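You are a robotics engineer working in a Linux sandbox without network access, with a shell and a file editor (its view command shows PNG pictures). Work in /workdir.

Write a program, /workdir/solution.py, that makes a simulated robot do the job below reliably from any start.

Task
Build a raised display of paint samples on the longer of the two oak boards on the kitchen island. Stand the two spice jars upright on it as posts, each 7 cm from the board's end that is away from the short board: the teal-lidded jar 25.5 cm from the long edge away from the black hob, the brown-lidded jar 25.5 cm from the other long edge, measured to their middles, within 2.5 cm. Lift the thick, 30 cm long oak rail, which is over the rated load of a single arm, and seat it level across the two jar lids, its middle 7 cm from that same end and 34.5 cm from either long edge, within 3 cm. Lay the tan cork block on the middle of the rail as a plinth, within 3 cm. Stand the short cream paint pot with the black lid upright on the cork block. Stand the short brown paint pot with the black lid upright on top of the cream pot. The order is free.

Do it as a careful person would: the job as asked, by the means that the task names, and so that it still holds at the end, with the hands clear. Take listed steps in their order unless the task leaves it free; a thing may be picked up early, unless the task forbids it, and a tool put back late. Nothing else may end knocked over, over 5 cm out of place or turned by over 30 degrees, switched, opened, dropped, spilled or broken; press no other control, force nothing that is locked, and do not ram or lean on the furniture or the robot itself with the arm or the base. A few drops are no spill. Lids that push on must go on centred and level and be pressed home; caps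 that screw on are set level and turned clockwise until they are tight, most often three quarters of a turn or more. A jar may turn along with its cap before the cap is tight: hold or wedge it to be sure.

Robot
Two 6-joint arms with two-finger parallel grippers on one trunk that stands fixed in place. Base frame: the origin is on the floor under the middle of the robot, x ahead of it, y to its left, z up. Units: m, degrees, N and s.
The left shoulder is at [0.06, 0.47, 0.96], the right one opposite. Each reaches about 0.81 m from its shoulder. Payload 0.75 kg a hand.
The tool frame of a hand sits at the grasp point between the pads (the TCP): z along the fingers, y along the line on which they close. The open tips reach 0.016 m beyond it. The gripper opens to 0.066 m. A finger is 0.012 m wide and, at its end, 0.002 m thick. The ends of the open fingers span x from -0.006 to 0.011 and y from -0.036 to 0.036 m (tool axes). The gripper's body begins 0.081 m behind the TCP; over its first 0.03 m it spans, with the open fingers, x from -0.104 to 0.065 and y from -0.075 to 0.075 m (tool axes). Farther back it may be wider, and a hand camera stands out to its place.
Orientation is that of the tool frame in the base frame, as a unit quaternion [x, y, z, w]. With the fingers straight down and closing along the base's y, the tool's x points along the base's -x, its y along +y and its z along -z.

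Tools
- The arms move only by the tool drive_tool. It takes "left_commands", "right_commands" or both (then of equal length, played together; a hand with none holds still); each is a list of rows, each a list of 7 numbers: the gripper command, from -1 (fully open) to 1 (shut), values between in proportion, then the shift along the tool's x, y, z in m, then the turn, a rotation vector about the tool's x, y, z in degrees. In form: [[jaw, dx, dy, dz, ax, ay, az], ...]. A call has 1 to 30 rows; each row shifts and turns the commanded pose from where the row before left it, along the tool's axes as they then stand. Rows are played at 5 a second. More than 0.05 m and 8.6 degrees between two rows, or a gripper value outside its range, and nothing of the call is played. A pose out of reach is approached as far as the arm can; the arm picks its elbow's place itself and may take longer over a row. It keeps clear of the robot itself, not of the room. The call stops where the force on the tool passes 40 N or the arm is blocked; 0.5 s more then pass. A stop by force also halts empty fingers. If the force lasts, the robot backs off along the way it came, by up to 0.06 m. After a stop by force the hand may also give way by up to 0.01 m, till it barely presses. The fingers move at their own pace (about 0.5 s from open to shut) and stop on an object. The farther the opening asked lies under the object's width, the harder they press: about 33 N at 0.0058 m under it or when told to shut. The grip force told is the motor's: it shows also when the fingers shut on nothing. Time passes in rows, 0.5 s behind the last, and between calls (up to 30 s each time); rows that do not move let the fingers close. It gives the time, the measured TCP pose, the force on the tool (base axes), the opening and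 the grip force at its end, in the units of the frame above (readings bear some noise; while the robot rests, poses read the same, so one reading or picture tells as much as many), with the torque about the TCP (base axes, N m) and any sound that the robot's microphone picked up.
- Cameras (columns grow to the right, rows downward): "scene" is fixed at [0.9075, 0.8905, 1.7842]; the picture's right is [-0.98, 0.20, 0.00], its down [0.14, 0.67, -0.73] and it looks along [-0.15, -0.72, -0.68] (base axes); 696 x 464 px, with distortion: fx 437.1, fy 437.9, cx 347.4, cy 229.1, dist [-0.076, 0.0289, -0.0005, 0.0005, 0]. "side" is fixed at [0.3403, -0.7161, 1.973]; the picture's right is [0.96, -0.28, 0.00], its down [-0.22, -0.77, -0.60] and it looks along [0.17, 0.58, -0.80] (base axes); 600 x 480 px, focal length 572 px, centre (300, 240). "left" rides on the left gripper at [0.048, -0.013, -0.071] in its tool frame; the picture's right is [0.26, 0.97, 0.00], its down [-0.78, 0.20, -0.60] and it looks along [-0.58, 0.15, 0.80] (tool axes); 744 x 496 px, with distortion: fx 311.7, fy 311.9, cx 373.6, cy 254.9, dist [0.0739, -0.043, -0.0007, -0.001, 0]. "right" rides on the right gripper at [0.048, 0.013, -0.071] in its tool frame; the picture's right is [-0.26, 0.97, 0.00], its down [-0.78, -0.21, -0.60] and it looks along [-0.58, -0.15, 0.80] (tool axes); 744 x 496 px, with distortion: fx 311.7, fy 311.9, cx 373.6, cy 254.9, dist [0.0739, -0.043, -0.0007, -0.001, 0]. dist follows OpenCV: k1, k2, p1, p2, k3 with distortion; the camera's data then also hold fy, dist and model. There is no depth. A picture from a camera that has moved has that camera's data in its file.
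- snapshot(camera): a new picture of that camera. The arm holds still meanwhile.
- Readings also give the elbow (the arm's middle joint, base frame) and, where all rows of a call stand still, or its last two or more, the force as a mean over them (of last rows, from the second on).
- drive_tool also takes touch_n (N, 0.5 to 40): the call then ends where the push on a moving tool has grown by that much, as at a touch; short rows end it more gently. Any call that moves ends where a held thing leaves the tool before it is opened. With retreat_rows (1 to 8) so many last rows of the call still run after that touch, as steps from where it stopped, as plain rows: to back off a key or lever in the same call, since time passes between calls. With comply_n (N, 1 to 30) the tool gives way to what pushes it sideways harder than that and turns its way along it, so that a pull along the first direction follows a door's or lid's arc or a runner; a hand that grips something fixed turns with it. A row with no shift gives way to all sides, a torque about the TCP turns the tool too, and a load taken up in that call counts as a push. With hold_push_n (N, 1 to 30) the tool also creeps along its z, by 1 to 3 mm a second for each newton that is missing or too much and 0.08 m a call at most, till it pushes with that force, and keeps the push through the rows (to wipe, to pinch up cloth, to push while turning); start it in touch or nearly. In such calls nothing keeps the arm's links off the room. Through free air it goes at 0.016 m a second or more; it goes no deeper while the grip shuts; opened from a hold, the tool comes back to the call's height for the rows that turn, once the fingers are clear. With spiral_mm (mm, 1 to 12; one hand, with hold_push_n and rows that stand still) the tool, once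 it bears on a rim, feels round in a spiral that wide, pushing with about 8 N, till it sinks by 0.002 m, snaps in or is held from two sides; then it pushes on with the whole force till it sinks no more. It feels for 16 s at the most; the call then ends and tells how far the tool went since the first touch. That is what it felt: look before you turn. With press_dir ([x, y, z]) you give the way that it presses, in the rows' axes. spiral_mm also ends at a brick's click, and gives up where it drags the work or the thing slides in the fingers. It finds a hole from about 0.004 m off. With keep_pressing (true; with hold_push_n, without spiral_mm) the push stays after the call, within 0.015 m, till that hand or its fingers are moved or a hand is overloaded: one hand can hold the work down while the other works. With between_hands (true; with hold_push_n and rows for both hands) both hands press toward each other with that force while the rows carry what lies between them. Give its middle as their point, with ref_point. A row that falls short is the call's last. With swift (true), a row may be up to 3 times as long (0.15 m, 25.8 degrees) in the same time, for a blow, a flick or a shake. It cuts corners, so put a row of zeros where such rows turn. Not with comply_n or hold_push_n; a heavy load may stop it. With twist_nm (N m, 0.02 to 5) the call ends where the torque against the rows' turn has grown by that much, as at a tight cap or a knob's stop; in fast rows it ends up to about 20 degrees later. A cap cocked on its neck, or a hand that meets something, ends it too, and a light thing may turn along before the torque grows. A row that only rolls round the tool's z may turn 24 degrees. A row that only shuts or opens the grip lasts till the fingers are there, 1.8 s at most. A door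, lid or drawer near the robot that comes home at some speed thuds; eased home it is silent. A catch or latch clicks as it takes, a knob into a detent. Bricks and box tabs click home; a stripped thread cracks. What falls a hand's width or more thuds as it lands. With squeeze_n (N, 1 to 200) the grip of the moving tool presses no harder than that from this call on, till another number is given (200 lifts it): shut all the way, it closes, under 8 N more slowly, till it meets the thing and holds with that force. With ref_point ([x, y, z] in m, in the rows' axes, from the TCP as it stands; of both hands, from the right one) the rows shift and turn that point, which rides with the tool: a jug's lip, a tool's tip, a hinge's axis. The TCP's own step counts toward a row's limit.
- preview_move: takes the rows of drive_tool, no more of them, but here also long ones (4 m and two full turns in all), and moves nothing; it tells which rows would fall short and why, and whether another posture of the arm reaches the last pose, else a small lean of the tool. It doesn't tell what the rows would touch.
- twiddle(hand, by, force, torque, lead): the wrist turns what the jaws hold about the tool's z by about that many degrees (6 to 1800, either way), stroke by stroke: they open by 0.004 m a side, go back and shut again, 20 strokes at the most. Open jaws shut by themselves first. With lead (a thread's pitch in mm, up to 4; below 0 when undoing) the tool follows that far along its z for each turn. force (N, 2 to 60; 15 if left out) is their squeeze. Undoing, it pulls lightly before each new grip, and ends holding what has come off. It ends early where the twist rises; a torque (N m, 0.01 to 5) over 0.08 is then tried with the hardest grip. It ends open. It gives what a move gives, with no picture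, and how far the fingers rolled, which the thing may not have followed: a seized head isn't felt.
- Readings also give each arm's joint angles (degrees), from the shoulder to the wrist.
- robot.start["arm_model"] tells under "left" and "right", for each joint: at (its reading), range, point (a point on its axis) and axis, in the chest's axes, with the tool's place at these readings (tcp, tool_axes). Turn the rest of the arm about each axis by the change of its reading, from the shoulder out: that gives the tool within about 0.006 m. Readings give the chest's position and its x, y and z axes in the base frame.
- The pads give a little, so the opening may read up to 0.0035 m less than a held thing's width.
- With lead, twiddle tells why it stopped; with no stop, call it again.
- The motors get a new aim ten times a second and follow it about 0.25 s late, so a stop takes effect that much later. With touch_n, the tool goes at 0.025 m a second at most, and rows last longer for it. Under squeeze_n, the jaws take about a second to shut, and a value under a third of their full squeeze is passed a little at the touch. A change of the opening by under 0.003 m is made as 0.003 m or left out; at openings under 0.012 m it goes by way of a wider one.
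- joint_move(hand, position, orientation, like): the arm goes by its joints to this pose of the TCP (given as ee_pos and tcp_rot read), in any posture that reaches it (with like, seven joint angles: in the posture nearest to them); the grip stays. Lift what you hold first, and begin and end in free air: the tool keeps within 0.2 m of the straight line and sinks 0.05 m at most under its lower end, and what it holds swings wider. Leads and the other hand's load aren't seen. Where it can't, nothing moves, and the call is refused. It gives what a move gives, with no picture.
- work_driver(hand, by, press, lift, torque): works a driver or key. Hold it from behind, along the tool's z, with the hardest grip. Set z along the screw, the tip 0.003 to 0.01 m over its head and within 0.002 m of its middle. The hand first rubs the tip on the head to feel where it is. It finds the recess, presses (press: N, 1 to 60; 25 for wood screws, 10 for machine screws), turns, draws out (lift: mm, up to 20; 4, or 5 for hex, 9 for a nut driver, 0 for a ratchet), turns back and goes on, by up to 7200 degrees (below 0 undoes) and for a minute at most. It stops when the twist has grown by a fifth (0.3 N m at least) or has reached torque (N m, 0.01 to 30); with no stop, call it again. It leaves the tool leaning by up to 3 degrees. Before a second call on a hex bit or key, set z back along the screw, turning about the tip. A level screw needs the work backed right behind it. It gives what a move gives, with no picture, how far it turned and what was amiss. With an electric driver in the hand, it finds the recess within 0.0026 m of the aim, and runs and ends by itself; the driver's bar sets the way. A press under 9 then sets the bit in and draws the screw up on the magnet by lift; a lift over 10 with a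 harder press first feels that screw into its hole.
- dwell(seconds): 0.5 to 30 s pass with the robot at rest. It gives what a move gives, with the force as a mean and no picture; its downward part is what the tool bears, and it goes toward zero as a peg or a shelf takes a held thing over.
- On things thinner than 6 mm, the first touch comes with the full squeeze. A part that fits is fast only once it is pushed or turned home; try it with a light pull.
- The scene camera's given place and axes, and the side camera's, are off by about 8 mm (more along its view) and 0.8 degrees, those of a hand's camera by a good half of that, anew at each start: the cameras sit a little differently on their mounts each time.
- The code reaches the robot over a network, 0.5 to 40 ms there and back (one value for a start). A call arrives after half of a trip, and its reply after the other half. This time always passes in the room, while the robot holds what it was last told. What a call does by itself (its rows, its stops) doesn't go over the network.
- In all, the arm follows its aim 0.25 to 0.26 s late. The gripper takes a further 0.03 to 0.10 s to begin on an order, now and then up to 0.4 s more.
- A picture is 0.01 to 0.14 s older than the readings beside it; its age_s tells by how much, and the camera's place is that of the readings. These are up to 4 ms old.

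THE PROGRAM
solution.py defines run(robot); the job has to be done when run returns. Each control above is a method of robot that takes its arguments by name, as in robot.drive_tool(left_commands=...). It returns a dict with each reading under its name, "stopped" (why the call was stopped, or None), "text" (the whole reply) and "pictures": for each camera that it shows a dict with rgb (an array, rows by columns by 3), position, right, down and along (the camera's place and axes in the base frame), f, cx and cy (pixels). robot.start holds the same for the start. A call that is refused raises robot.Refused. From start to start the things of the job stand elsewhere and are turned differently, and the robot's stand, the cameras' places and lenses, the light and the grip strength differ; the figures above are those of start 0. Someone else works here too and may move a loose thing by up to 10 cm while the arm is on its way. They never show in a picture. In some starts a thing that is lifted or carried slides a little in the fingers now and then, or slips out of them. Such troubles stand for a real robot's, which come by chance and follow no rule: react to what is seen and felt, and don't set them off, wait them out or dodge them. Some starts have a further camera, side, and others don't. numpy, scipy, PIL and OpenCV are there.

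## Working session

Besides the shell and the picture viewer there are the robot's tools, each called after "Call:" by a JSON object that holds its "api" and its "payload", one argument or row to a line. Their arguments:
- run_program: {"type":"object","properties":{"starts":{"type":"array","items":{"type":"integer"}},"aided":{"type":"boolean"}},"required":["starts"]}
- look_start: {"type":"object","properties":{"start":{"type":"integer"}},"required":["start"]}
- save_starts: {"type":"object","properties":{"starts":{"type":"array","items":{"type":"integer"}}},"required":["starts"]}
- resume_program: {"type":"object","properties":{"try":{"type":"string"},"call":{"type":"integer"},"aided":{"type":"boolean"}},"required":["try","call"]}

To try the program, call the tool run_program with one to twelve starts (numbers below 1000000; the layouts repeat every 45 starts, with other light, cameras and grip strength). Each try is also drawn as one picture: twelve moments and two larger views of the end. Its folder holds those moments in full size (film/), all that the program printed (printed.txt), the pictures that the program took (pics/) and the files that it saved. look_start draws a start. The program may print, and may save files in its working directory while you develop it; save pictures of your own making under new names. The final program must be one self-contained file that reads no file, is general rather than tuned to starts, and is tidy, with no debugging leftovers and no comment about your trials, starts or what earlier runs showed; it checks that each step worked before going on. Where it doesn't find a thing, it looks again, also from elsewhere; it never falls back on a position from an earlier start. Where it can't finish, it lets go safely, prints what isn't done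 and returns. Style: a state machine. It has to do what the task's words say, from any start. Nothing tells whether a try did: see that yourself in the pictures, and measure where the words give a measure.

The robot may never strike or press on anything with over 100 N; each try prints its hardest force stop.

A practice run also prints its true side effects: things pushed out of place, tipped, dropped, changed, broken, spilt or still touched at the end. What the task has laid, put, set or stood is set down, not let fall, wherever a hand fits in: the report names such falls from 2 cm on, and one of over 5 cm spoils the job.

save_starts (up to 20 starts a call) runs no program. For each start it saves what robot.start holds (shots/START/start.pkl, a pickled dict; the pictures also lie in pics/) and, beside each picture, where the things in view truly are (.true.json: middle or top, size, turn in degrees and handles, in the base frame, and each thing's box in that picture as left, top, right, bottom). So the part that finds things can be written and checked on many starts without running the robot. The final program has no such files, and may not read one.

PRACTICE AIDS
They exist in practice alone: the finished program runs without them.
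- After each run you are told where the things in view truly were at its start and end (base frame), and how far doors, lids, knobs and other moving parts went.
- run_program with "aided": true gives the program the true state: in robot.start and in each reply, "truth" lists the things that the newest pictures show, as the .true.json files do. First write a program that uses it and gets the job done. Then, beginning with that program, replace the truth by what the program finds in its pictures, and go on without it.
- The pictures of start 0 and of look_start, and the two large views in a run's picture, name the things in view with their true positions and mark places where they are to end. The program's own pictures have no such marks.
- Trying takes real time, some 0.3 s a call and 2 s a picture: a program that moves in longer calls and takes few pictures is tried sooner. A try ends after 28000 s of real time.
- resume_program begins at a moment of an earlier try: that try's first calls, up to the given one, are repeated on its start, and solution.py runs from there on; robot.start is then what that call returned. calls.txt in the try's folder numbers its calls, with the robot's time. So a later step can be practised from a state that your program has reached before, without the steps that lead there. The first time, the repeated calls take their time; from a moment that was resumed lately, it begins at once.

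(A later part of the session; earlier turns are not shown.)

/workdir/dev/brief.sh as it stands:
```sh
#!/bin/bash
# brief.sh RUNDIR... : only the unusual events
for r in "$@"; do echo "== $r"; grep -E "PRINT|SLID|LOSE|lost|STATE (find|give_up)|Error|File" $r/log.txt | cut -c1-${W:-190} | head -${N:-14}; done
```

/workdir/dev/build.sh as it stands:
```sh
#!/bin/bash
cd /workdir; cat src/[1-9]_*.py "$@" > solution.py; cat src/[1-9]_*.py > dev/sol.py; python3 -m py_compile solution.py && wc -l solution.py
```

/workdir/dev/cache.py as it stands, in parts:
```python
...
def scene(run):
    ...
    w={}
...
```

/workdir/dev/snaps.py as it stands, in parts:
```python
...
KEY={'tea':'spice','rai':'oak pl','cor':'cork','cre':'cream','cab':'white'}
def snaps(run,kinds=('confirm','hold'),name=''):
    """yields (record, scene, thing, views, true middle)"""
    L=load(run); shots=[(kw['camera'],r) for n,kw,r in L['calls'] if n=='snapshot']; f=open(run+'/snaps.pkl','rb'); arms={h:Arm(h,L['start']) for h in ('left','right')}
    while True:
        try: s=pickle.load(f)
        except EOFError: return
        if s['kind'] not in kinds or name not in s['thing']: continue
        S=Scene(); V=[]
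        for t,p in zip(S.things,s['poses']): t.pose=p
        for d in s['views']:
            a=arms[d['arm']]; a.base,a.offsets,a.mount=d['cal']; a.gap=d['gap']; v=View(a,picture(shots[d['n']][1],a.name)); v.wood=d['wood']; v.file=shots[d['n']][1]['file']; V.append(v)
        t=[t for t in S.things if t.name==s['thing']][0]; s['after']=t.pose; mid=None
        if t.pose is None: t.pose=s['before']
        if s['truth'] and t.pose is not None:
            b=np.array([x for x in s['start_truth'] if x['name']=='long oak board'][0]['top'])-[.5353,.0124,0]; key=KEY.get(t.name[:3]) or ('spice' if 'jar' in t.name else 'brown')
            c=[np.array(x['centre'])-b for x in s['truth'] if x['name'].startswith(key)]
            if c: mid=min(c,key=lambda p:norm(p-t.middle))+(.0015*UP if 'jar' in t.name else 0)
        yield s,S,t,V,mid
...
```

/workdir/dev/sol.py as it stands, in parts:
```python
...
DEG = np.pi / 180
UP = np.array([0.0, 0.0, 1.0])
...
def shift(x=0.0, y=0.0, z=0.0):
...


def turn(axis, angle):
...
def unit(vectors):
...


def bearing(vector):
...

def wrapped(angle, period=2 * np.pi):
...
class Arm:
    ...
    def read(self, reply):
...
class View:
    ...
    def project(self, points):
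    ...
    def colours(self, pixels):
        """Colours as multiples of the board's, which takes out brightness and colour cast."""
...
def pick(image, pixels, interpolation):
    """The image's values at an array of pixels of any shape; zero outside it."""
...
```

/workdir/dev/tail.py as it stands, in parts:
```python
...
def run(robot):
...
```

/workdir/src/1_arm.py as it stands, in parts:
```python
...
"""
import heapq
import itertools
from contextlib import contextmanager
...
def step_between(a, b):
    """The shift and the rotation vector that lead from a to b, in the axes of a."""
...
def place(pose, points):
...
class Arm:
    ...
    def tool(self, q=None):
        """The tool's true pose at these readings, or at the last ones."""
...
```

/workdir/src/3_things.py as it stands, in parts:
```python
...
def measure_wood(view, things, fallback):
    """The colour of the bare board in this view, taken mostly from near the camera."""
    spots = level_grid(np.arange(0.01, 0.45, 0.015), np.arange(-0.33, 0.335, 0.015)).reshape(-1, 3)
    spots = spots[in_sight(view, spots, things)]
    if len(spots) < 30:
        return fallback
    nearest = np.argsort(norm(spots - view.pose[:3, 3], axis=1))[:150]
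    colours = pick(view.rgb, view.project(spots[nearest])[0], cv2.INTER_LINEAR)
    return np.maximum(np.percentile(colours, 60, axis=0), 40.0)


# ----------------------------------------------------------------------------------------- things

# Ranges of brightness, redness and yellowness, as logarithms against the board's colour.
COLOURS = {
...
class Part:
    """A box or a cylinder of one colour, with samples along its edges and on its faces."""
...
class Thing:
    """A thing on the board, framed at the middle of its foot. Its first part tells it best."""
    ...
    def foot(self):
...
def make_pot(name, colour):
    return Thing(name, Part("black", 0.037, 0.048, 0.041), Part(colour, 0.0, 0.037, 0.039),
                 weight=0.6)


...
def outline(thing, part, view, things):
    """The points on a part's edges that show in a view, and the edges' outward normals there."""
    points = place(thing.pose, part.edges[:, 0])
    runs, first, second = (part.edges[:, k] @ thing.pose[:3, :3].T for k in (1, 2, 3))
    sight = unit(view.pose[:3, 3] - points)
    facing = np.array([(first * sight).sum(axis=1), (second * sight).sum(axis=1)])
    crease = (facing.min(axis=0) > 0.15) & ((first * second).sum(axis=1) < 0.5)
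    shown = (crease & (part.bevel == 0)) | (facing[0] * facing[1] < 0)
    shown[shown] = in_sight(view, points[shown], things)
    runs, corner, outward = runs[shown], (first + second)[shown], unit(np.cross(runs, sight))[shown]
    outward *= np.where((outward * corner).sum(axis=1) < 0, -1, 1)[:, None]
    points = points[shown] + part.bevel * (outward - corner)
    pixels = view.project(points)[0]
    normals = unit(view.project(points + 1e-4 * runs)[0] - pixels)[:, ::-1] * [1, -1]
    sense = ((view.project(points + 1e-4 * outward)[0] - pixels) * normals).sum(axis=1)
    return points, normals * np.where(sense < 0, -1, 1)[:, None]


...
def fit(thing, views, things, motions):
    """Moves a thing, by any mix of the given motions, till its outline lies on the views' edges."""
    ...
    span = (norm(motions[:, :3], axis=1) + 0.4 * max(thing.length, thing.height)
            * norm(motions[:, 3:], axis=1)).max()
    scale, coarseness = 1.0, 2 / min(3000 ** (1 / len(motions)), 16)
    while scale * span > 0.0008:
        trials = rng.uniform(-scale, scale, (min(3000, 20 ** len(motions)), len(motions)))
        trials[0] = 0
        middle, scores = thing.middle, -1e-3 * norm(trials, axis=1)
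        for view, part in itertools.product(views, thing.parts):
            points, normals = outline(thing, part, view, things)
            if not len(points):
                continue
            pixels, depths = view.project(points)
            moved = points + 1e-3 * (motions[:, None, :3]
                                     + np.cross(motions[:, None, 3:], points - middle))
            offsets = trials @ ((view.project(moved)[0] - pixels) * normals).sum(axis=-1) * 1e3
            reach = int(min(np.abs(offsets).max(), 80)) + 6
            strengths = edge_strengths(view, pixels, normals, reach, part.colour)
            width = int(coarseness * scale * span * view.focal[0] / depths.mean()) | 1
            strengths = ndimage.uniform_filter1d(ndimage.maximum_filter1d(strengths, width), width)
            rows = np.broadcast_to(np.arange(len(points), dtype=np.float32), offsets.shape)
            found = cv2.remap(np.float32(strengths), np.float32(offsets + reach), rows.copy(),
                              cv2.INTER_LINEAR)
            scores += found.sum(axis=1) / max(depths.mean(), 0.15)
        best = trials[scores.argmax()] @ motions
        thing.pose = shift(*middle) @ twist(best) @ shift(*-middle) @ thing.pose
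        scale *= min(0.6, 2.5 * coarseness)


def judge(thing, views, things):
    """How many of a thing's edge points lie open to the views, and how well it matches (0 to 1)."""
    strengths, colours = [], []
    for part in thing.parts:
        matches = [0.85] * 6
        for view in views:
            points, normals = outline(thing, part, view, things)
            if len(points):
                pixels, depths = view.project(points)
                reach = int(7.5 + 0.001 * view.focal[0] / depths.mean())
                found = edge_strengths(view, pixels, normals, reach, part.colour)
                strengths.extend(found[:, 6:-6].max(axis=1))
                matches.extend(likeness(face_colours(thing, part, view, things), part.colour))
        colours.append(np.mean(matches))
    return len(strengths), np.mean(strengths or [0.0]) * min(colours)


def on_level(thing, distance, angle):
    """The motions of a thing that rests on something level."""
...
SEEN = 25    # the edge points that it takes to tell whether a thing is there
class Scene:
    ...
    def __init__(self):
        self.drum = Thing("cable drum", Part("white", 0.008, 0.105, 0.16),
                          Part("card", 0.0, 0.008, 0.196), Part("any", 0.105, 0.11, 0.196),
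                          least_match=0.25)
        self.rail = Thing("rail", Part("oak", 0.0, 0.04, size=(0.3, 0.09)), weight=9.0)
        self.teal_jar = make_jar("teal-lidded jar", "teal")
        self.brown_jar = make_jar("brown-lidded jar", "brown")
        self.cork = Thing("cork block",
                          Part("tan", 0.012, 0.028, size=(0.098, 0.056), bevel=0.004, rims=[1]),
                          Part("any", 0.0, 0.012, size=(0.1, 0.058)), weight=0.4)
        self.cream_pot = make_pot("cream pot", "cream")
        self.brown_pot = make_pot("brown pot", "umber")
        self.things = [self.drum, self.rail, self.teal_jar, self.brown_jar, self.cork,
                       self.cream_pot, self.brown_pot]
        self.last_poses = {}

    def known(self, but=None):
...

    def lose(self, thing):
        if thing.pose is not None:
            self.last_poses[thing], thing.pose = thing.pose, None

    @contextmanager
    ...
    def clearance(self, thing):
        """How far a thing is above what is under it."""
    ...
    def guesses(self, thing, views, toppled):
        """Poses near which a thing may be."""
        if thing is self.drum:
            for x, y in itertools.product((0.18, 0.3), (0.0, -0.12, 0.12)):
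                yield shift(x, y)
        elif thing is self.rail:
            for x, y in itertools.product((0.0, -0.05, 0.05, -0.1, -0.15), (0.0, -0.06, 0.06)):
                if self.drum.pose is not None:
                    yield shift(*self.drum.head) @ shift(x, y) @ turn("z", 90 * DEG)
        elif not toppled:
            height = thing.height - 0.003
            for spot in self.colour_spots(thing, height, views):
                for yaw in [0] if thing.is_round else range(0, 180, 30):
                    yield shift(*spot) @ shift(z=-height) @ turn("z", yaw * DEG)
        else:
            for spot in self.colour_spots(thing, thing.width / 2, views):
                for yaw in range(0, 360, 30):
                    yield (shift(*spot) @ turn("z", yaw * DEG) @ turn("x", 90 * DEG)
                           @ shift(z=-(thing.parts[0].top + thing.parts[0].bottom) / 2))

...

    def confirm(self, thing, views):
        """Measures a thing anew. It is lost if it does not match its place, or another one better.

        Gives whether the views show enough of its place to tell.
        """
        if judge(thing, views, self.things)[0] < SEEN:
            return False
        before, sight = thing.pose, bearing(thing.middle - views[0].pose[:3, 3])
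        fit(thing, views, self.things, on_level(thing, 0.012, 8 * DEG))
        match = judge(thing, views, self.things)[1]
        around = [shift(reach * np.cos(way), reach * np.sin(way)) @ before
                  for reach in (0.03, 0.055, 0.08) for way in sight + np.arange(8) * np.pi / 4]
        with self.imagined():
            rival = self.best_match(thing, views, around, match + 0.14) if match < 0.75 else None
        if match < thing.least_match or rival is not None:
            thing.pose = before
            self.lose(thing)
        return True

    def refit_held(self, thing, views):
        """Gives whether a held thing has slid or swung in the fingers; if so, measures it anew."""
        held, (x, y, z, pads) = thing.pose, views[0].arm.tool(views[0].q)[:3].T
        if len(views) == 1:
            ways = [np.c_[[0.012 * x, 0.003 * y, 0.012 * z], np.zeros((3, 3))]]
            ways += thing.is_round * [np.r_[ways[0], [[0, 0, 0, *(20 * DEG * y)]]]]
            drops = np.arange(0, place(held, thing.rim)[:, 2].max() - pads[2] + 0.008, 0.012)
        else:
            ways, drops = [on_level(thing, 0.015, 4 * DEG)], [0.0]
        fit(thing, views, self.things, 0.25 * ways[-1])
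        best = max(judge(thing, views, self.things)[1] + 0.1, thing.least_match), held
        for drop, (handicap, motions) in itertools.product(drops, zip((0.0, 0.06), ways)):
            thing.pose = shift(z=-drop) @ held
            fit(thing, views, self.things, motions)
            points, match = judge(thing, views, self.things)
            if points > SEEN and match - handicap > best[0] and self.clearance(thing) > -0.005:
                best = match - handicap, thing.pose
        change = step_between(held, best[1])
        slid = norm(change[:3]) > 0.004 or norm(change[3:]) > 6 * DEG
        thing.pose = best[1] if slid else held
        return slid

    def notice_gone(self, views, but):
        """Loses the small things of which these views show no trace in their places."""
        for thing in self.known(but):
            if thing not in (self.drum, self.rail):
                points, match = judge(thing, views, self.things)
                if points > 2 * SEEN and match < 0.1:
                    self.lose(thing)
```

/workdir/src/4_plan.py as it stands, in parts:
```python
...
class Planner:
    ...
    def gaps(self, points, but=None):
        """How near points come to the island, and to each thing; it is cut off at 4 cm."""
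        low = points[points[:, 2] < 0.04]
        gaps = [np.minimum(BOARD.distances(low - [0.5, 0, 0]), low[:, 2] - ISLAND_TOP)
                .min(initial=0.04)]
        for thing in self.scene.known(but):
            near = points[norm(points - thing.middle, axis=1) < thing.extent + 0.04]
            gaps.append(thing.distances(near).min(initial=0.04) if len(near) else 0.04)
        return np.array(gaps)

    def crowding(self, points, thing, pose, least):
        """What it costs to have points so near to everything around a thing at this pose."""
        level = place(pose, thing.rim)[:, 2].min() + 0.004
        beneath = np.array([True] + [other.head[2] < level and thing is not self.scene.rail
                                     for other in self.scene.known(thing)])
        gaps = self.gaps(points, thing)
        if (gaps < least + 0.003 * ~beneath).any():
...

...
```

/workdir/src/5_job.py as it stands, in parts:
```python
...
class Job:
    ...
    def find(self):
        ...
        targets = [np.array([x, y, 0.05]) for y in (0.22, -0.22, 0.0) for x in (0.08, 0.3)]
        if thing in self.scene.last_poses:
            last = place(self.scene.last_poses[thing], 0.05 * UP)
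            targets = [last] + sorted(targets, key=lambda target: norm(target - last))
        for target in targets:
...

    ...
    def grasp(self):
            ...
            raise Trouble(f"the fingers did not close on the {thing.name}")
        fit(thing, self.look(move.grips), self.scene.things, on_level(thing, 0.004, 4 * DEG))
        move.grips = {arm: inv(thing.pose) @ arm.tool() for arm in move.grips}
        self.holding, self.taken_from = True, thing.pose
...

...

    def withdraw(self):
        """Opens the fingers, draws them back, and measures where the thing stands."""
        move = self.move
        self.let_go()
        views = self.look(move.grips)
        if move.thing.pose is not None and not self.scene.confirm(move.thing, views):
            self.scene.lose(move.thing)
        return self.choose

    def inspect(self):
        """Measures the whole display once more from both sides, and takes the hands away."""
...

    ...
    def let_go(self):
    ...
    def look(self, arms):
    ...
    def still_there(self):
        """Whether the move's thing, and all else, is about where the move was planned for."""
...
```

```bash
cd /workdir; cp -r src keep/src_014; N=4 W=170 dev/brief.sh runs/014_* | grep -v "is built" | grep -B1 "^\[" | grep -v "^--"; awk '/MOVE rail/,/STATE find/' runs/014_start21/log.txt | cut -c1-190 | head -40
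```

```text
== runs/014_start1
[179 263s]   hold SLID cork block [ 52.5 304.5  24.5] yaw 0 tilt 0.6 err [0.1 1.2 0.5] truetilt 1 [29.0, 0.84] gap [0.0571] dgrip [ 2.9  3.2 -0.3]
[231 353s]   LOSE brown pot [  60.8 -297.7    0. ] yaw 0 tilt 0.0 err [-67.5   7.9  -0. ] truetilt 0 (72, 0.1)
[231 353s]   confirm True brown pot lost (72, 0.1)
[231 353s] STATE find
== runs/014_start15
[83 120s]   hold SLID teal-lidded jar [59.5 95.7  9.5] yaw -10 tilt 0.0 err [ 0.2 -0.7  2. ] truetilt 0 [60.0, 0.91] gap [0.0418] dgrip [ 4.4 -5.5 -0.6]
== runs/014_start16
[106 154s]   hold SLID brown-lidded jar [  40.4 -206.6    2.1] yaw 0 tilt 0.3 err [1.1 0.2 0.6] truetilt 0 [70.0, 0.89] gap [0.0422] dgrip [ 1.2  1.1 16.1]
[220 320s]   hold SLID cream pot [299.9 287.1  12.6] yaw -0 tilt 2.6 err [ 5.6 -0.6 -4.4] truetilt 0 [52.0, 0.79] gap [0.0384] dgrip [-6.5  0.9  4.1]
== runs/014_start18
[152 219s]   hold SLID rail [ 53.9   7.5 127.2] yaw 90 tilt 0.3 err [-6.4  2.   1.2] truetilt 1 [58.0, 0.78] gap [0.0406, 0.0415] dgrip [-4.1 -6.5 -3.5] [-4.2 -8.8  0.5]
== runs/014_start19
[172 250s]   LOSE cork block [ 48.6 302.7   0. ] yaw 0 tilt 0.0 err [-43.7  46.3  -0. ] truetilt 0 (96, 0.9)
[172 250s]   confirm True cork block lost (96, 0.9)
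[172 250s] STATE find
== runs/014_start20
[111 165s]   hold SLID brown-lidded jar [  40.4 -210.5    9.1] yaw 0 tilt 0.4 err [-0.7 -0.6  2.6] truetilt 0 [57.0, 0.88] gap [0.0414] dgrip [2.  1.3 7.4]
== runs/014_start21
[80 122s]   hold SLID teal-lidded jar [ 43.8 211.5   1.9] yaw 0 tilt 0.5 err [0.1 2.2 2.4] truetilt 1 [58.0, 0.89] gap [0.0409] dgrip [ 3.7 -3.6 17.4]
[162 227s]   hold SLID rail [218.9   6.5 131.9] yaw 91 tilt 0.3 err [-4.3  4.1  1.9] truetilt 1 [60.0, 0.71] gap [0.0407, 0.0416] dgrip [ -2.1 -14.6  -3.5] [ 0.6 -2.6  0.
[187 266s]   LOSE rail [ 75.8  -5.9 103. ] yaw 88 tilt 0.0 err [ 7.5 -2.3  0. ] truetilt 0 (88, 0.47)
[187 266s]   confirm True rail lost (88, 0.47)
== runs/014_start22
[244 356s]   LOSE brown pot [  61.1 -297.1    0. ] yaw 0 tilt 0.0 err [-99.2   4.5  -0. ] truetilt 0 (63, 0.13)
[244 356s]   confirm True brown pot lost (63, 0.13)
[244 356s] STATE find
== runs/014_start23
[76 116s]   hold SLID teal-lidded jar [ 43.4 211.1  19.4] yaw -0 tilt 0.4 err [-0.   0.   1.9] truetilt 0 [58.0, 0.91] gap [0.0419] dgrip [ 5.6 -5.2 -1. ]
[243 365s]   LOSE brown pot [  59.6 -298.3    0. ] yaw 0 tilt 0.0 err [-56.7  -8.7  -0. ] truetilt 0 (71, 0.11)
[243 365s]   confirm True brown pot lost (71, 0.11)
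[243 365s] STATE find
== runs/014_start9
[206 305s]   LOSE cream pot [186.6 266.4   0. ] yaw 0 tilt 0.0 err [-0.7  0.  -0. ] truetilt 0 (57, 0.17)
[206 305s]   confirm True cream pot lost (57, 0.17)
[210 312s] STATE find
[130 193s]   MOVE rail [ 62.6   0.7 103. ] left p5 y-85>-85 right p10 y75>75
[130 193s] STATE approach
[136 205s]   confirm True rail [222.3   6.1 110. ] yaw 90 tilt 0.0 err [1.  3.7 0. ] truetilt 0 (101, 0.84)
[136 205s] STATE grasp
[137 208s]     glide [-0.9  1.2 -1.8] [0.5 1.2 1.1]
[145 214s]     settle [ 0.4 -0.1  2. ] [-0.1 -1.3 -0.5]
[148 215s]   confirm True rail [221.1   2.3 110. ] yaw 90 tilt 0.0 err [-0.2 -0.1  0. ] truetilt 0 (101, 0.88)
[149 218s]     glide [1.2 0.3 0.1] [-0.9 -0.3  1.8]
[149 218s]     settle [1.2 0.3 0.1] [-0.9 -0.3  1.8]
[152 219s]   confirm True rail [223.1   4.6 110. ] yaw 91 tilt 0.0 err [1.8 2.2 0. ] truetilt 0 (90, 0.75)
[153 220s]     settle [ 0.2 -1.2  1. ] [-0.7  0.2  0.7]
[154 222s]     grip [0.0405, 0.0422]
[157 222s] STATE lift
[158 224s]     glide [2.5 3.  4.9] [2.3 2.7 5.9]
[159 226s]     glide [ 2.1 -0.1 -1.5] [3.2 2.8 1.3]
[162 227s]   hold SLID rail [218.9   6.5 131.9] yaw 91 tilt 0.3 err [-4.3  4.1  1.9] truetilt 1 [60.0, 0.71] gap [0.0407, 0.0416] dgrip [ -2.1 -14.6  -3.5] [ 0.6 -2.6  0.5]
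[162 227s] STATE lift
[162 227s] STATE carry
[163 232s]     glide [ 1.6  0.8 -0.7] [2.3 0.9 0.9]
[166 233s]   hold ok rail [ 64.    1.5 124.1] yaw 90 tilt 0.3 err [-4.2  4.   2.1] truetilt 1 [59.0, 0.64] gap [0.0407, 0.0411] dgrip [0. 0. 0.] [0. 0. 0.]
[166 233s] STATE set_down
[167 235s]     glide [ 1.8  0.8 -1.6] [2.1 0.5 0.7]
[170 238s]     settle [1.1 0.1 1.6] [0.9 0.4 1.6]
[173 238s]   hold ok rail [ 62.6   0.9 117.6] yaw 90 tilt 0.3 err [-5.6  4.4  3.6] truetilt 1 [55.0, 0.42] gap [0.0405, 0.0411] dgrip [0. 0. 0.] [0. 0. 0.]
[174 241s]     glide [1.1 0.1 3.3] [1.5 0.2 2.6]
[175 243s]     glide [ 1.7 -0.4  7. ] [1.8 0.2 4.1]
[176 244s] STATE withdraw
[177 246s]     grip [0.066, 0.066]
[178 251s]     glide [ 1.9 -0.1 -4.3] [2.3 0.2 0.8]
[181 252s]   confirm True rail [ 75.8  -5.9 103. ] yaw 88 tilt 0.0 err [ 7.5 -2.3  0. ] truetilt 0 (109, 0.56)
[181 252s] STATE choose
[181 252s]   MOVE rail [ 62.6   0.7 103. ] left p5 y-87>-85 right p10 y83>85
[181 252s] STATE approach
[187 266s]   LOSE rail [ 75.8  -5.9 103. ] yaw 88 tilt 0.0 err [ 7.5 -2.3  0. ] truetilt 0 (88, 0.47)
[187 266s]   confirm True rail lost (88, 0.47)
[187 266s] STATE choose
[187 266s] STATE find
```

```bash
cd /workdir; awk '/STATE find/{f=1} f' runs/014_start21/log.txt | cut -c1-175 | head -36; cd dev; python3 snaps.py ../runs/014_start21 rail 4 12
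```

```text
[187 266s] STATE find
[192 283s]   LOSE teal-lidded jar [62.3 88.8  0. ] yaw -11 tilt 0.0 err [ 91.  265.4  63.5] truetilt 91 (68, 0.02)
[192 283s]   LOSE brown-lidded jar [ 62.8 -87.4   0. ] yaw 23 tilt 0.0 err [91.5 89.2 63.5] truetilt 91 (104, 0.04)
[198 293s]   search {} rail [126.7  83.9 110. ] yaw 115 tilt 0.0 err [ 72.4 171.5 110. ] truetilt 0 (283, 0.37)
[198 293s] STATE choose
[198 293s] STATE find
[209 319s]   search {} teal-lidded jar lost (178, 0.04)
[209 319s]   search {'toppled': True} teal-lidded jar lost (178, 0.04)
[218 335s]   search {} teal-lidded jar lost (255, 0.03)
[218 335s]   search {'toppled': True} teal-lidded jar lost (255, 0.03)
[229 359s]   search {} teal-lidded jar lost (255, 0.03)
[229 359s]   search {'toppled': True} teal-lidded jar lost (255, 0.03)
[229 359s]   search {} teal-lidded jar lost (255, 0.03)
[229 359s]   search {'toppled': True} teal-lidded jar lost (255, 0.03)
[235 373s]   search {} teal-lidded jar lost (255, 0.03)
[235 373s]   search {'toppled': True} teal-lidded jar lost (255, 0.03)
[246 401s]   search {} teal-lidded jar lost (640, 0.02)
[246 401s]   search {'toppled': True} teal-lidded jar lost (640, 0.02)
[252 411s]   search {} teal-lidded jar lost (640, 0.02)
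[252 411s]   search {'toppled': True} teal-lidded jar lost (640, 0.02)
[252 411s] PRINT Trouble in find: the teal-lidded jar is nowhere to be seen
[252 411s] STATE recover
[253 413s] STATE choose
[253 413s] STATE find
[264 435s]   search {} teal-lidded jar lost (158, 0.08)
[264 435s]   search {'toppled': True} teal-lidded jar lost (158, 0.08)
[273 451s]   search {} teal-lidded jar lost (298, 0.05)
[273 451s]   search {'toppled': True} teal-lidded jar lost (298, 0.05)
[284 474s]   search {} teal-lidded jar lost (298, 0.05)
[284 474s]   search {'toppled': True} teal-lidded jar lost (298, 0.05)
[284 474s]   search {} teal-lidded jar lost (298, 0.05)
[284 474s]   search {'toppled': True} teal-lidded jar lost (298, 0.05)
[290 489s]   search {} teal-lidded jar lost (298, 0.05)
[290 489s]   search {'toppled': True} teal-lidded jar lost (298, 0.05)
[301 517s]   search {} teal-lidded jar lost (639, 0.02)
[301 517s]   search {'toppled': True} teal-lidded jar lost (639, 0.02)
16
```

View /workdir/view/a.png

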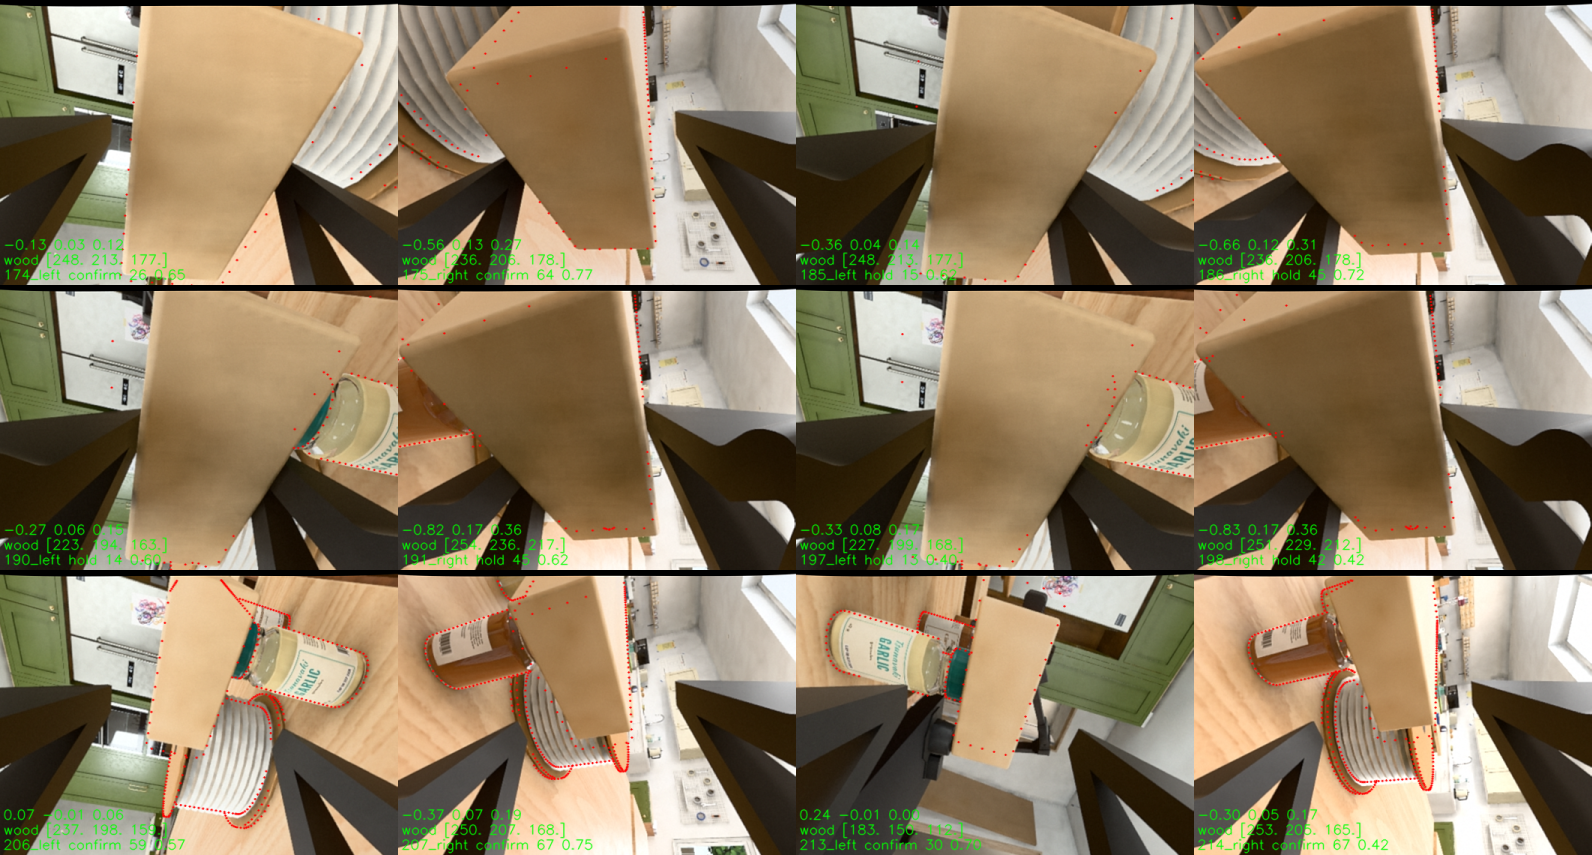

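```bash
cd /workdir; cd dev; cat > t_err.py <<'E'
from snaps import *
import collections
from multiprocessing import Pool
name,kind=sys.argv[1:3]
def one(run):
    out=[]; rng=np.random.default_rng(0)
    for s,S,t,V,mid in list(snaps(run,(kind,),name))[:30]:
        if mid is None or norm(mid-t.middle)>.012 or len(V)>2: continue
        key=KEY.get(t.name[:3]); yaw=[x for x in s['truth'] if x['name'].startswith(key)][0]['yaw']*DEG if not t.is_round else 0
        if kind=='confirm':
            t.pose=shift(*mid[:2]+rng.normal(size=2)*.003,t.foot[2])@turn('z',yaw+rng.normal()*DEG); r=S.confirm(t,V)
            if not r: continue
        else:
            t.pose=shift(*(mid-t.middle)*[1,1,0])@t.pose@turn('z',0 if t.is_round else wrapped(yaw-bearing(t.pose[:,0]),np.pi)); r=not S.refit_held(t,V)
        if t.pose is None or not r: print('  ','LOST' if r else 'SLID',run[-11:],t.name,os.path.basename(V[0].file),'' if r else (t.middle-mid)*1000); continue
        out.append((t.name,[*np.abs(t.middle-mid)[:2]*1000,0 if t.is_round else abs(wrapped(bearing(t.pose[:,0])-yaw,np.pi))/DEG,judge(t,V,S.things)[1]]))
    return out
R=collections.defaultdict(list)
for o in Pool(2).map(one,sys.argv[3:]):
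    for k,x in o: R[k].append(x)
for k,x in R.items(): x=np.array(x); print(k,len(x),*[n+str(np.percentile(x[:,i],[50,95,100]).round(1)) for i,n in enumerate(('x','y','yaw'))],'match',np.percentile(x[:,3],[0,5,50]))
E
python3 t_err.py "" confirm ../runs/01[24]_* ../runs/013_start{3,5,6,7,8,1?}
cd ..; python3 - <<'E'
p='src/3_things.py'; s=open(p).read()
s=s.replace('''    """The points on a part's edges that show in a view, and the edges' outward normals there."""''','''    """The points on a part's edges that show in a view, their outward normals and their weights."""''')
s=s.replace('''    return points, normals * np.where(sense < 0, -1, 1)[:, None]''','''    broadside = 1 - (runs * sight[shown]).sum(axis=1) ** 2
    return points, normals * np.where(sense < 0, -1, 1)[:, None], broadside''')
s=s.replace("points, normals = outline(","points, normals, weights = outline(")
s=s.replace("scores += found.sum(axis=1) / max","scores += found @ weights / max")
s=s.replace('''    strengths, colours = [], []
''','''    count, strength, weight, colours = 0, 0.0, 1e-9, []
''')
s=s.replace('''                strengths.extend(found[:, 6:-6].max(axis=1))
''','''                strength += found[:, 6:-6].max(axis=1) @ weights
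                count, weight = count + len(points), weight + weights.sum()
''')
s=s.replace("return len(strengths), np.mean(strengths or [0.0]) * min(colours)","return count, strength / weight * min(colours)")
s=s.replace("size=(0.3, 0.09)), weight=9.0)","size=(0.3, 0.09), bevel=0.003), weight=9.0)")
open(p,'w').write(s)
E
bash dev/build.sh dev/hook.py dev/tail.py; cd dev; python3 t_err.py "" confirm ../runs/01[24]_* ../runs/013_start{3,5,6,7,8,1?}
```

```text
   LOST 012_start12 rail 161_left.png 
   LOST /012_start2 cork block 242_left.png 
   LOST 014_start20 cork block 212_left.png 
   LOST /014_start4 cream pot 240_left.png 
   LOST /014_start9 cream pot 236_left.png 
teal-lidded jar 96 x[1.1 3.7 4.6] y[0.6 2.8 5.3] yaw[0. 0. 0.] match [0.67 0.84 0.91]
brown-lidded jar 96 x[0.8 2.6 3.5] y[1.1 2.9 5.4] yaw[0. 0. 0.] match [0.74 0.78 0.85]
cream pot 100 x[1.  3.4 6.1] y[0.9 2.5 5.1] yaw[0. 0. 0.] match [0.61 0.65 0.83]
rail 97 x[0.8 2.7 6.7] y[1.8 3.3 3.8] yaw[0.2 0.9 2.2] match [0.56 0.74 0.86]
cork block 90 x[1.4 3.5 4.5] y[0.8 2.7 7.3] yaw[0.2 0.9 2.5] match [0.51 0.7  0.87]
brown pot 92 x[1.  3.2 5. ] y[0.9 2.6 3.8] yaw[0. 0. 0.] match [0.61 0.69 0.81]
1659 solution.py
   LOST /014_start9 cream pot 236_left.png 
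teal-lidded jar 96 x[1.4 3.7 5. ] y[0.7 2.4 5.3] yaw[0. 0. 0.] match [0.73 0.83 0.91]
brown-lidded jar 96 x[0.7 2.6 4.5] y[1.1 2.9 5.4] yaw[0. 0. 0.] match [0.73 0.79 0.86]
cream pot 101 x[1.  3.4 4.5] y[0.8 2.5 6.8] yaw[0. 0. 0.] match [0.59 0.67 0.83]
rail 98 x[0.9 3.8 9.6] y[0.7 1.9 4.1] yaw[0.4 1.6 3.3] match [0.63 0.76 0.9 ]
cork block 92 x[1.3 3.5 4.6] y[0.7 3.2 6.6] yaw[0.4 1.6 3.7] match [0.59 0.74 0.86]
brown pot 92 x[1.  3.  3.5] y[0.9 2.3 5.7] yaw[0. 0. 0.] match [0.57 0.66 0.81]
```

```bash
cd /workdir; python3 - <<'E'
p='src/3_things.py'; s=open(p).read()
s=s.replace('''        fit(thing, views, self.things, on_level(thing, 0.012, 8 * DEG))
        match = judge(thing, views, self.things)[1]
''','''        match = self.refit(thing, views, 0.012)
''')
s=s.replace('''    def confirm(self''','''    def refit(self, thing, views, distance):
        """Fits a thing on its level, where the cameras' heights may be a little off; gives the match."""
        before = thing.pose
        slack = [[0, 0, 0.003, 0, 0, 0]] + (thing is self.rail) * [[0, 0, 0, *(DEG * before[:3, 1])]]
        fit(thing, views, self.things, np.r_[on_level(thing, distance, distance / thing.length), slack])
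        match, change = judge(thing, views, self.things)[1], thing.pose @ inv(before)
        thing.pose = (shift(*thing.foot[:2]) @ turn("z", bearing(change[:, 0]))
                      @ shift(*-before[:2, 3]) @ before)
        return match

    def confirm(self''')
open(p,'w').write(s)
p='dev/t_err.py'; s=open(p).read()
s=s.replace("judge(t,V,S.things)[1]]))","S.refit(t,V,.003)]))")
open(p,'w').write(s)
E
bash dev/build.sh dev/hook.py dev/tail.py; cd dev; python3 t_err.py "" confirm ../runs/01[24]_* ../runs/013_start{3,5,6,7,8,1?}; python3 t_show.py 014_start9:cream:1,2 014_start16:cream:2,3
```

```text
1668 solution.py
   LOST /014_start9 cream pot 236_left.png 
teal-lidded jar 96 x[1.3 2.6 5.2] y[0.7 1.9 2.6] yaw[0. 0. 0.] match [0.74 0.88 0.91]
brown-lidded jar 96 x[0.8 2.9 5.4] y[1.4 3.4 4.6] yaw[0. 0. 0.] match [0.75 0.78 0.86]
cream pot 101 x[1.4 4.5 5. ] y[1.4 3.9 7.7] yaw[0. 0. 0.] match [0.63 0.67 0.82]
rail 98 x[1.  2.5 6.1] y[1.  2.4 4.5] yaw[0.4 1.  2.7] match [0.63 0.73 0.88]
cork block 92 x[1.6 3.6 4.9] y[ 0.8  2.4 10.9] yaw[0.2 0.9 1.9] match [0.58 0.79 0.9 ]
brown pot 92 x[0.8 2.9 6.2] y[0.8 2.2 4.8] yaw[0. 0. 0.] match [0.65 0.73 0.81]
```

View /workdir/view/a.png

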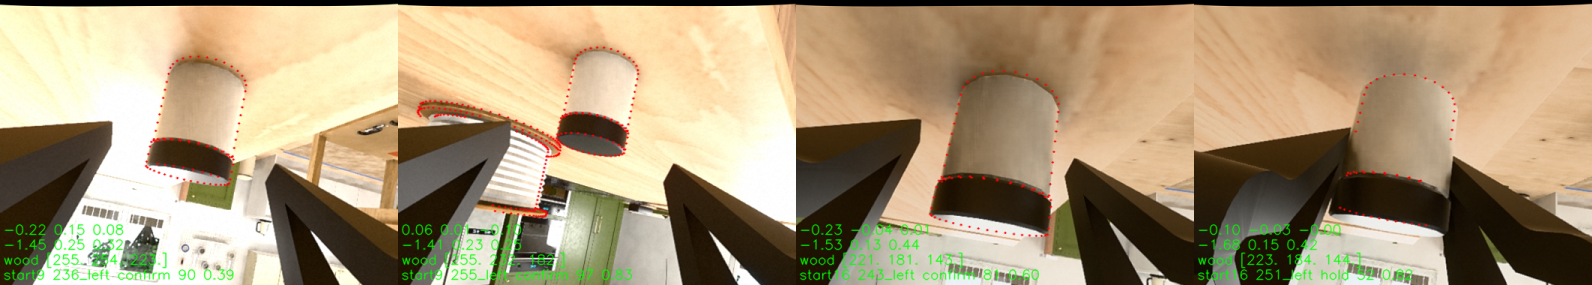

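```bash
cd /workdir; python3 - <<'E'
p='src/3_things.py'; s=open(p).read()
a=s.index('    nearest = np.argsort(norm(spots - view'); b=s.index('\n\n# ----------------------------------------------------------------------------------------- things')
s=s[:a]+'''    colours = pick(view.rgb, view.project(spots)[0], cv2.INTER_LINEAR)
    flaws = norm(spots - view.pose[:3, 3], axis=1) + 0.1 * (colours > 250).sum(axis=1)
    return np.maximum(np.percentile(colours[np.argsort(flaws)[:150]], 60, axis=0), 40.0)
'''+s[b:]
s=s.replace("taken mostly from near the camera.","mostly from near the camera and out of glare.")
open(p,'w').write(s)
p='dev/snaps.py'; s=open(p).read()
s=s.replace("v.wood=d['wood']; ","v.wood=measure_wood(v,S.things,d['wood']); ")
open(p,'w').write(s)
E
bash dev/build.sh dev/hook.py dev/tail.py; cd dev; cat > t_pot.py <<'E'
from snaps import *
from multiprocessing import Pool
D=[x for r in sorted(glob.glob('../runs/014_*')) for x in snaps(r,('confirm',),'pot') if x[4] is not None and len(x[3])==1 and norm(x[4]-x[2].middle)<.008]
def ev(c):
    lb,lt,ld,bd,bb=np.array(c)/1000; M=[];E=[]
    for s,S,t,V,mid in D:
        n=Thing(t.name,Part('black',lb,lt,ld),Part(t.parts[1].colour,bb,lb,bd)); n.pose=shift(*mid[:2],t.foot[2]); th=[n if x is t else x for x in S.things]
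        fit(n,V,th,np.diag([.008,.008,.003,0,0,0])[:3]); M.append(judge(n,V,th)[1]); E.append((n.foot+.024*UP-mid)@unit(mid-V[0].pose[:3,3])*1000)
    return c,np.mean(M).round(3),np.mean(E).round(1),np.std(E).round(1)
c=[37,48,41,39,0]
with Pool(2) as P:
  for it in range(2):
    for i in range(5):
        R=P.map(ev,[c[:i]+[c[i]+d]+c[i+1:] for d in np.array((-1,-.5,0,.5,1))/(1+it)]); r=max(R,key=lambda r:r[1]-.004*abs(r[2])); c=r[0]
        if i==0 and it==0: print(R[2])
    print(np.array(c),r[1:])
E
python3 t_pot.py;  python3 t_cols.py ../runs/014_* ../runs/013_start{1,9} | grep -v worst | cut -c1-140
```

```text
1668 solution.py
([np.float64(37.0), 48, 41, 39, 0], np.float64(0.799), np.float64(-0.3), np.float64(1.8))
[36. 48. 41. 40.  1.] (np.float64(0.856), np.float64(1.2), np.float64(1.4))
[35.75 47.75 40.5  39.75  1.  ] (np.float64(0.859), np.float64(0.4), np.float64(1.4))
teal 96 [((-1.8, 0.3), (-2.5, -0.28), (-0.45, 0.05))]
   pct [-1.59 -1.28 -0.89 -0.51] [-1.44 -1.4  -0.91 -0.86] [-0.18 -0.17 -0.1  -0.07] like [0.9  0.91 1.   1.  ]
brown 99 [((-2.0, -0.18), (0.05, 0.45), (-0.1, 1.0))]
   pct [-1.82 -1.79 -1.31 -1.25] [0.24 0.26 0.33 0.34] [0.43 0.48 0.89 0.98] like [0.82 0.9  0.92 1.  ]
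oak 248 [((-0.45, 0.35), (-0.13, 0.1), (-0.12, 0.22)), ((-1.0, -0.3), (0.0, 0.23), (0.05, 0.42))]
   pct [-0.92 -0.78  0.21  0.31] [-0.1  -0.06  0.19  0.23] [-0.05 -0.03  0.35  0.41] like [0.25 0.65 0.94 1.  ]
tan 135 [((-0.7, 0.15), (0.0, 0.2), (0.12, 0.4)), ((-1.3, -0.3), (0.08, 0.34), (0.25, 0.85))]
   pct [-1.1  -1.02 -0.13 -0.06] [0.04 0.05 0.31 0.34] [0.18 0.19 0.72 0.83] like [0.89 0.92 0.98 1.  ]
black 307 [((-2.5, -1.1), (-0.2, 0.3), (-0.3, 0.55)), ((-1.2, -0.3), (-0.2, 0.02), (-0.3, 0.0))]
   pct [-2.17 -2.07 -1.33 -1.12] [-0.04  0.03  0.24  0.27] [-0.11  0.03  0.48  0.63] like [0.24 0.67 0.85 1.  ]
cream 189 [((-0.7, 0.4), (-0.16, 0.08), (-0.2, 0.1)), ((-0.3, 0.1), (0.0, 0.14), (-0.15, 0.03))]
   pct [-0.32 -0.21  0.21  0.28] [-0.14 -0.13  0.07  0.16] [-0.18 -0.14  0.01  0.11] like [0.34 0.88 1.   1.  ]
umber 124 [((-1.35, -0.45), (0.13, 0.42), (0.22, 1.0)), ((-1.8, -1.3), (0.2, 0.45), (0.3, 1.0))]
   pct [-1.64 -1.57 -0.7  -0.53] [0.2  0.23 0.37 0.39] [0.38 0.45 0.91 0.95] like [0.71 0.75 0.89 1.  ]
```

```bash
cd /workdir; python3 - <<'E'
p='src/1_arm.py'; s=open(p).read()
s=s.replace("import heapq\n","import copy\nimport heapq\n")
open(p,'w').write(s)

p='src/3_things.py'; s=open(p).read()
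s=s.replace('Part("black", 0.037, 0.048, 0.041), Part(colour, 0.0, 0.037, 0.039)','Part("black", 0.036, 0.048, 0.0405), Part(colour, 0.0008, 0.036, 0.04)')
s=s.replace('((-0.3, 0.1), (0.0, 0.14), (-0.15, 0.03))','((-0.3, 0.1), (0.0, 0.16), (-0.15, 0.1))').replace("(-0.2, 0.3), (-0.3, 0.55))","(-0.2, 0.3), (-0.3, 0.6))")
s=s.replace("        self.last_poses = {}\n","        self.last_seen = {}\n")
s=s.replace('''    def lose(self, thing):
        if thing.pose is not None:
            self.last_poses[thing], thing.pose = thing.pose, None
''','''    def obstacles(self, but=None):
        """The known things, and the missing ones where they were last seen."""
        return self.known(but) + [last for thing, last in self.last_seen.items() if thing.pose is None]

    def lose(self, thing):
        if thing.pose is not None:
            self.last_seen[thing], thing.pose = copy.copy(thing), None
''')
s=s.replace('''        """Poses near which a thing may be."""
''','''        """Poses near which a thing may be."""
        if thing in self.last_seen and self.last_seen[thing].is_upright and not toppled:
            yield self.last_seen[thing].pose
''')
a=s.index('    def refit_held'); b=s.index('    def notice_gone')
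s=s[:a]+'''    def slid_poses(self, thing, views):
        """(match, pose) pairs for the ways in which a held thing may have slid or swung."""
        held, (x, y, z, pads) = thing.pose, views[0].arm.tool(views[0].q)[:3].T
        if thing is self.rail:
            yield self.refit(thing, views, 0.015), thing.pose
            return
        motions = np.block([[0.012 * x, 0 * y], [0.003 * y, 0 * y], [0.012 * z, 0 * y],
                            [0 * y, 20 * DEG * y]])
        for drop in np.arange(0, place(held, thing.rim)[:, 2].max() - pads[2] + 0.008, 0.012):
            for swings in {False, thing.is_round}:
                thing.pose = shift(z=-drop) @ held
                fit(thing, views, self.things, motions[:3 + swings])
                points, match = judge(thing, views, self.things)
                if points > SEEN and self.clearance(thing) > -0.005:
                    yield match - 0.06 * swings, thing.pose

    def refit_held(self, thing, views):
        """Gives whether a held thing has clearly moved in the fingers; if so, measures it anew."""
        held = thing.pose
        unmoved = max(self.refit(thing, views, 0.004) + 0.1, thing.least_match), held
        thing.pose = held
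        _, pose = max([unmoved, *self.slid_poses(thing, views)], key=lambda pair: pair[0])
        change = step_between(held, pose)
        slid = norm(change[:3]) > 0.004 or norm(change[3:]) > 6 * DEG
        thing.pose = pose if slid else held
        return slid

'''+s[b:]
open(p,'w').write(s)

p='src/4_plan.py'; s=open(p).read()
s=s.replace("for thing in self.scene.known(but):","for thing in self.scene.obstacles(but):")
s=s.replace("                                     for other in self.scene.known(thing)])","                                     for other in self.scene.obstacles(thing)])")
open(p,'w').write(s)

p='src/5_job.py'; s=open(p).read()
s=s.replace('''        if thing in self.scene.last_poses:
            last = place(self.scene.last_poses[thing], 0.05 * UP)
''','''        if thing in self.scene.last_seen:
            last = self.scene.last_seen[thing].foot + 0.05 * UP
''')
s=s.replace('''        fit(thing, self.look(move.grips), self.scene.things, on_level(thing, 0.004, 4 * DEG))
''','''        self.scene.refit(thing, self.look(move.grips), 0.005)
''')
a=s.index('    def withdraw'); b=s.index('    def inspect')
s=s[:a]+'''    def withdraw(self):
        """Opens the fingers, draws them back, and sees that the thing stands where it was left."""
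        self.let_go()
        thing = self.move.thing
        if thing.pose is not None and not self.still_there():
            self.scene.lose(thing)
        return self.choose

'''+s[b:]
s=s.replace('''            self.scene.lose(move.thing)
            self.holding = False
''','''            move.thing.pose = shift(z=-self.scene.clearance(move.thing)) @ move.thing.pose
            self.scene.lose(move.thing)
            self.holding = False
''')
open(p,'w').write(s)
E
bash dev/build.sh dev/hook.py dev/tail.py; cd dev; python3 t_err.py "" confirm ../runs/01[24]_* ../runs/013_start{3,5,6,7,8,1?};  python3 t_err.py "" hold ../runs/01[24]_* ../runs/013_start{3,5,6,7,8,1?} | cut -c1-130
```

```text
1680 solution.py
teal-lidded jar 96 x[1.3 2.6 5.2] y[0.7 1.9 2.6] yaw[0. 0. 0.] match [0.74 0.88 0.91]
brown-lidded jar 96 x[0.8 2.9 5.4] y[1.4 3.4 4.6] yaw[0. 0. 0.] match [0.75 0.78 0.86]
cream pot 102 x[1.1 3.  4. ] y[0.8 2.2 3.1] yaw[0. 0. 0.] match [0.7  0.72 0.88]
rail 98 x[1.  2.5 7. ] y[1.  2.5 4.6] yaw[0.4 1.  2.7] match [0.63 0.73 0.88]
cork block 92 x[1.6 3.6 4.9] y[ 0.8  2.4 10.9] yaw[0.2 0.9 1.9] match [0.59 0.79 0.9 ]
brown pot 92 x[1.5 3.7 4.2] y[1.4 3.1 4. ] yaw[0. 0. 0.] match [0.77 0.81 0.89]
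teal-lidded jar 75 x[0. 0. 0.] y[0. 0. 0.] yaw[0. 0. 0.] match [0.66 0.71 0.87]
brown-lidded jar 74 x[0. 0. 0.] y[0. 0. 0.] yaw[0. 0. 0.] match [0.68 0.77 0.89]
cream pot 75 x[0. 0. 0.] y[0. 0. 0.] yaw[0. 0. 0.] match [0.74 0.81 0.9 ]
rail 73 x[0. 0. 0.] y[0. 0. 0.] yaw[0. 0. 0.] match [0.68 0.71 0.85]
cork block 69 x[0. 0. 0.] y[0. 0. 0.] yaw[0. 0. 0.] match [0.6  0.75 0.86]
brown pot 70 x[0. 0. 0.] y[0. 0. 0.] yaw[0. 0. 0.] match [0.59 0.69 0.88]
```

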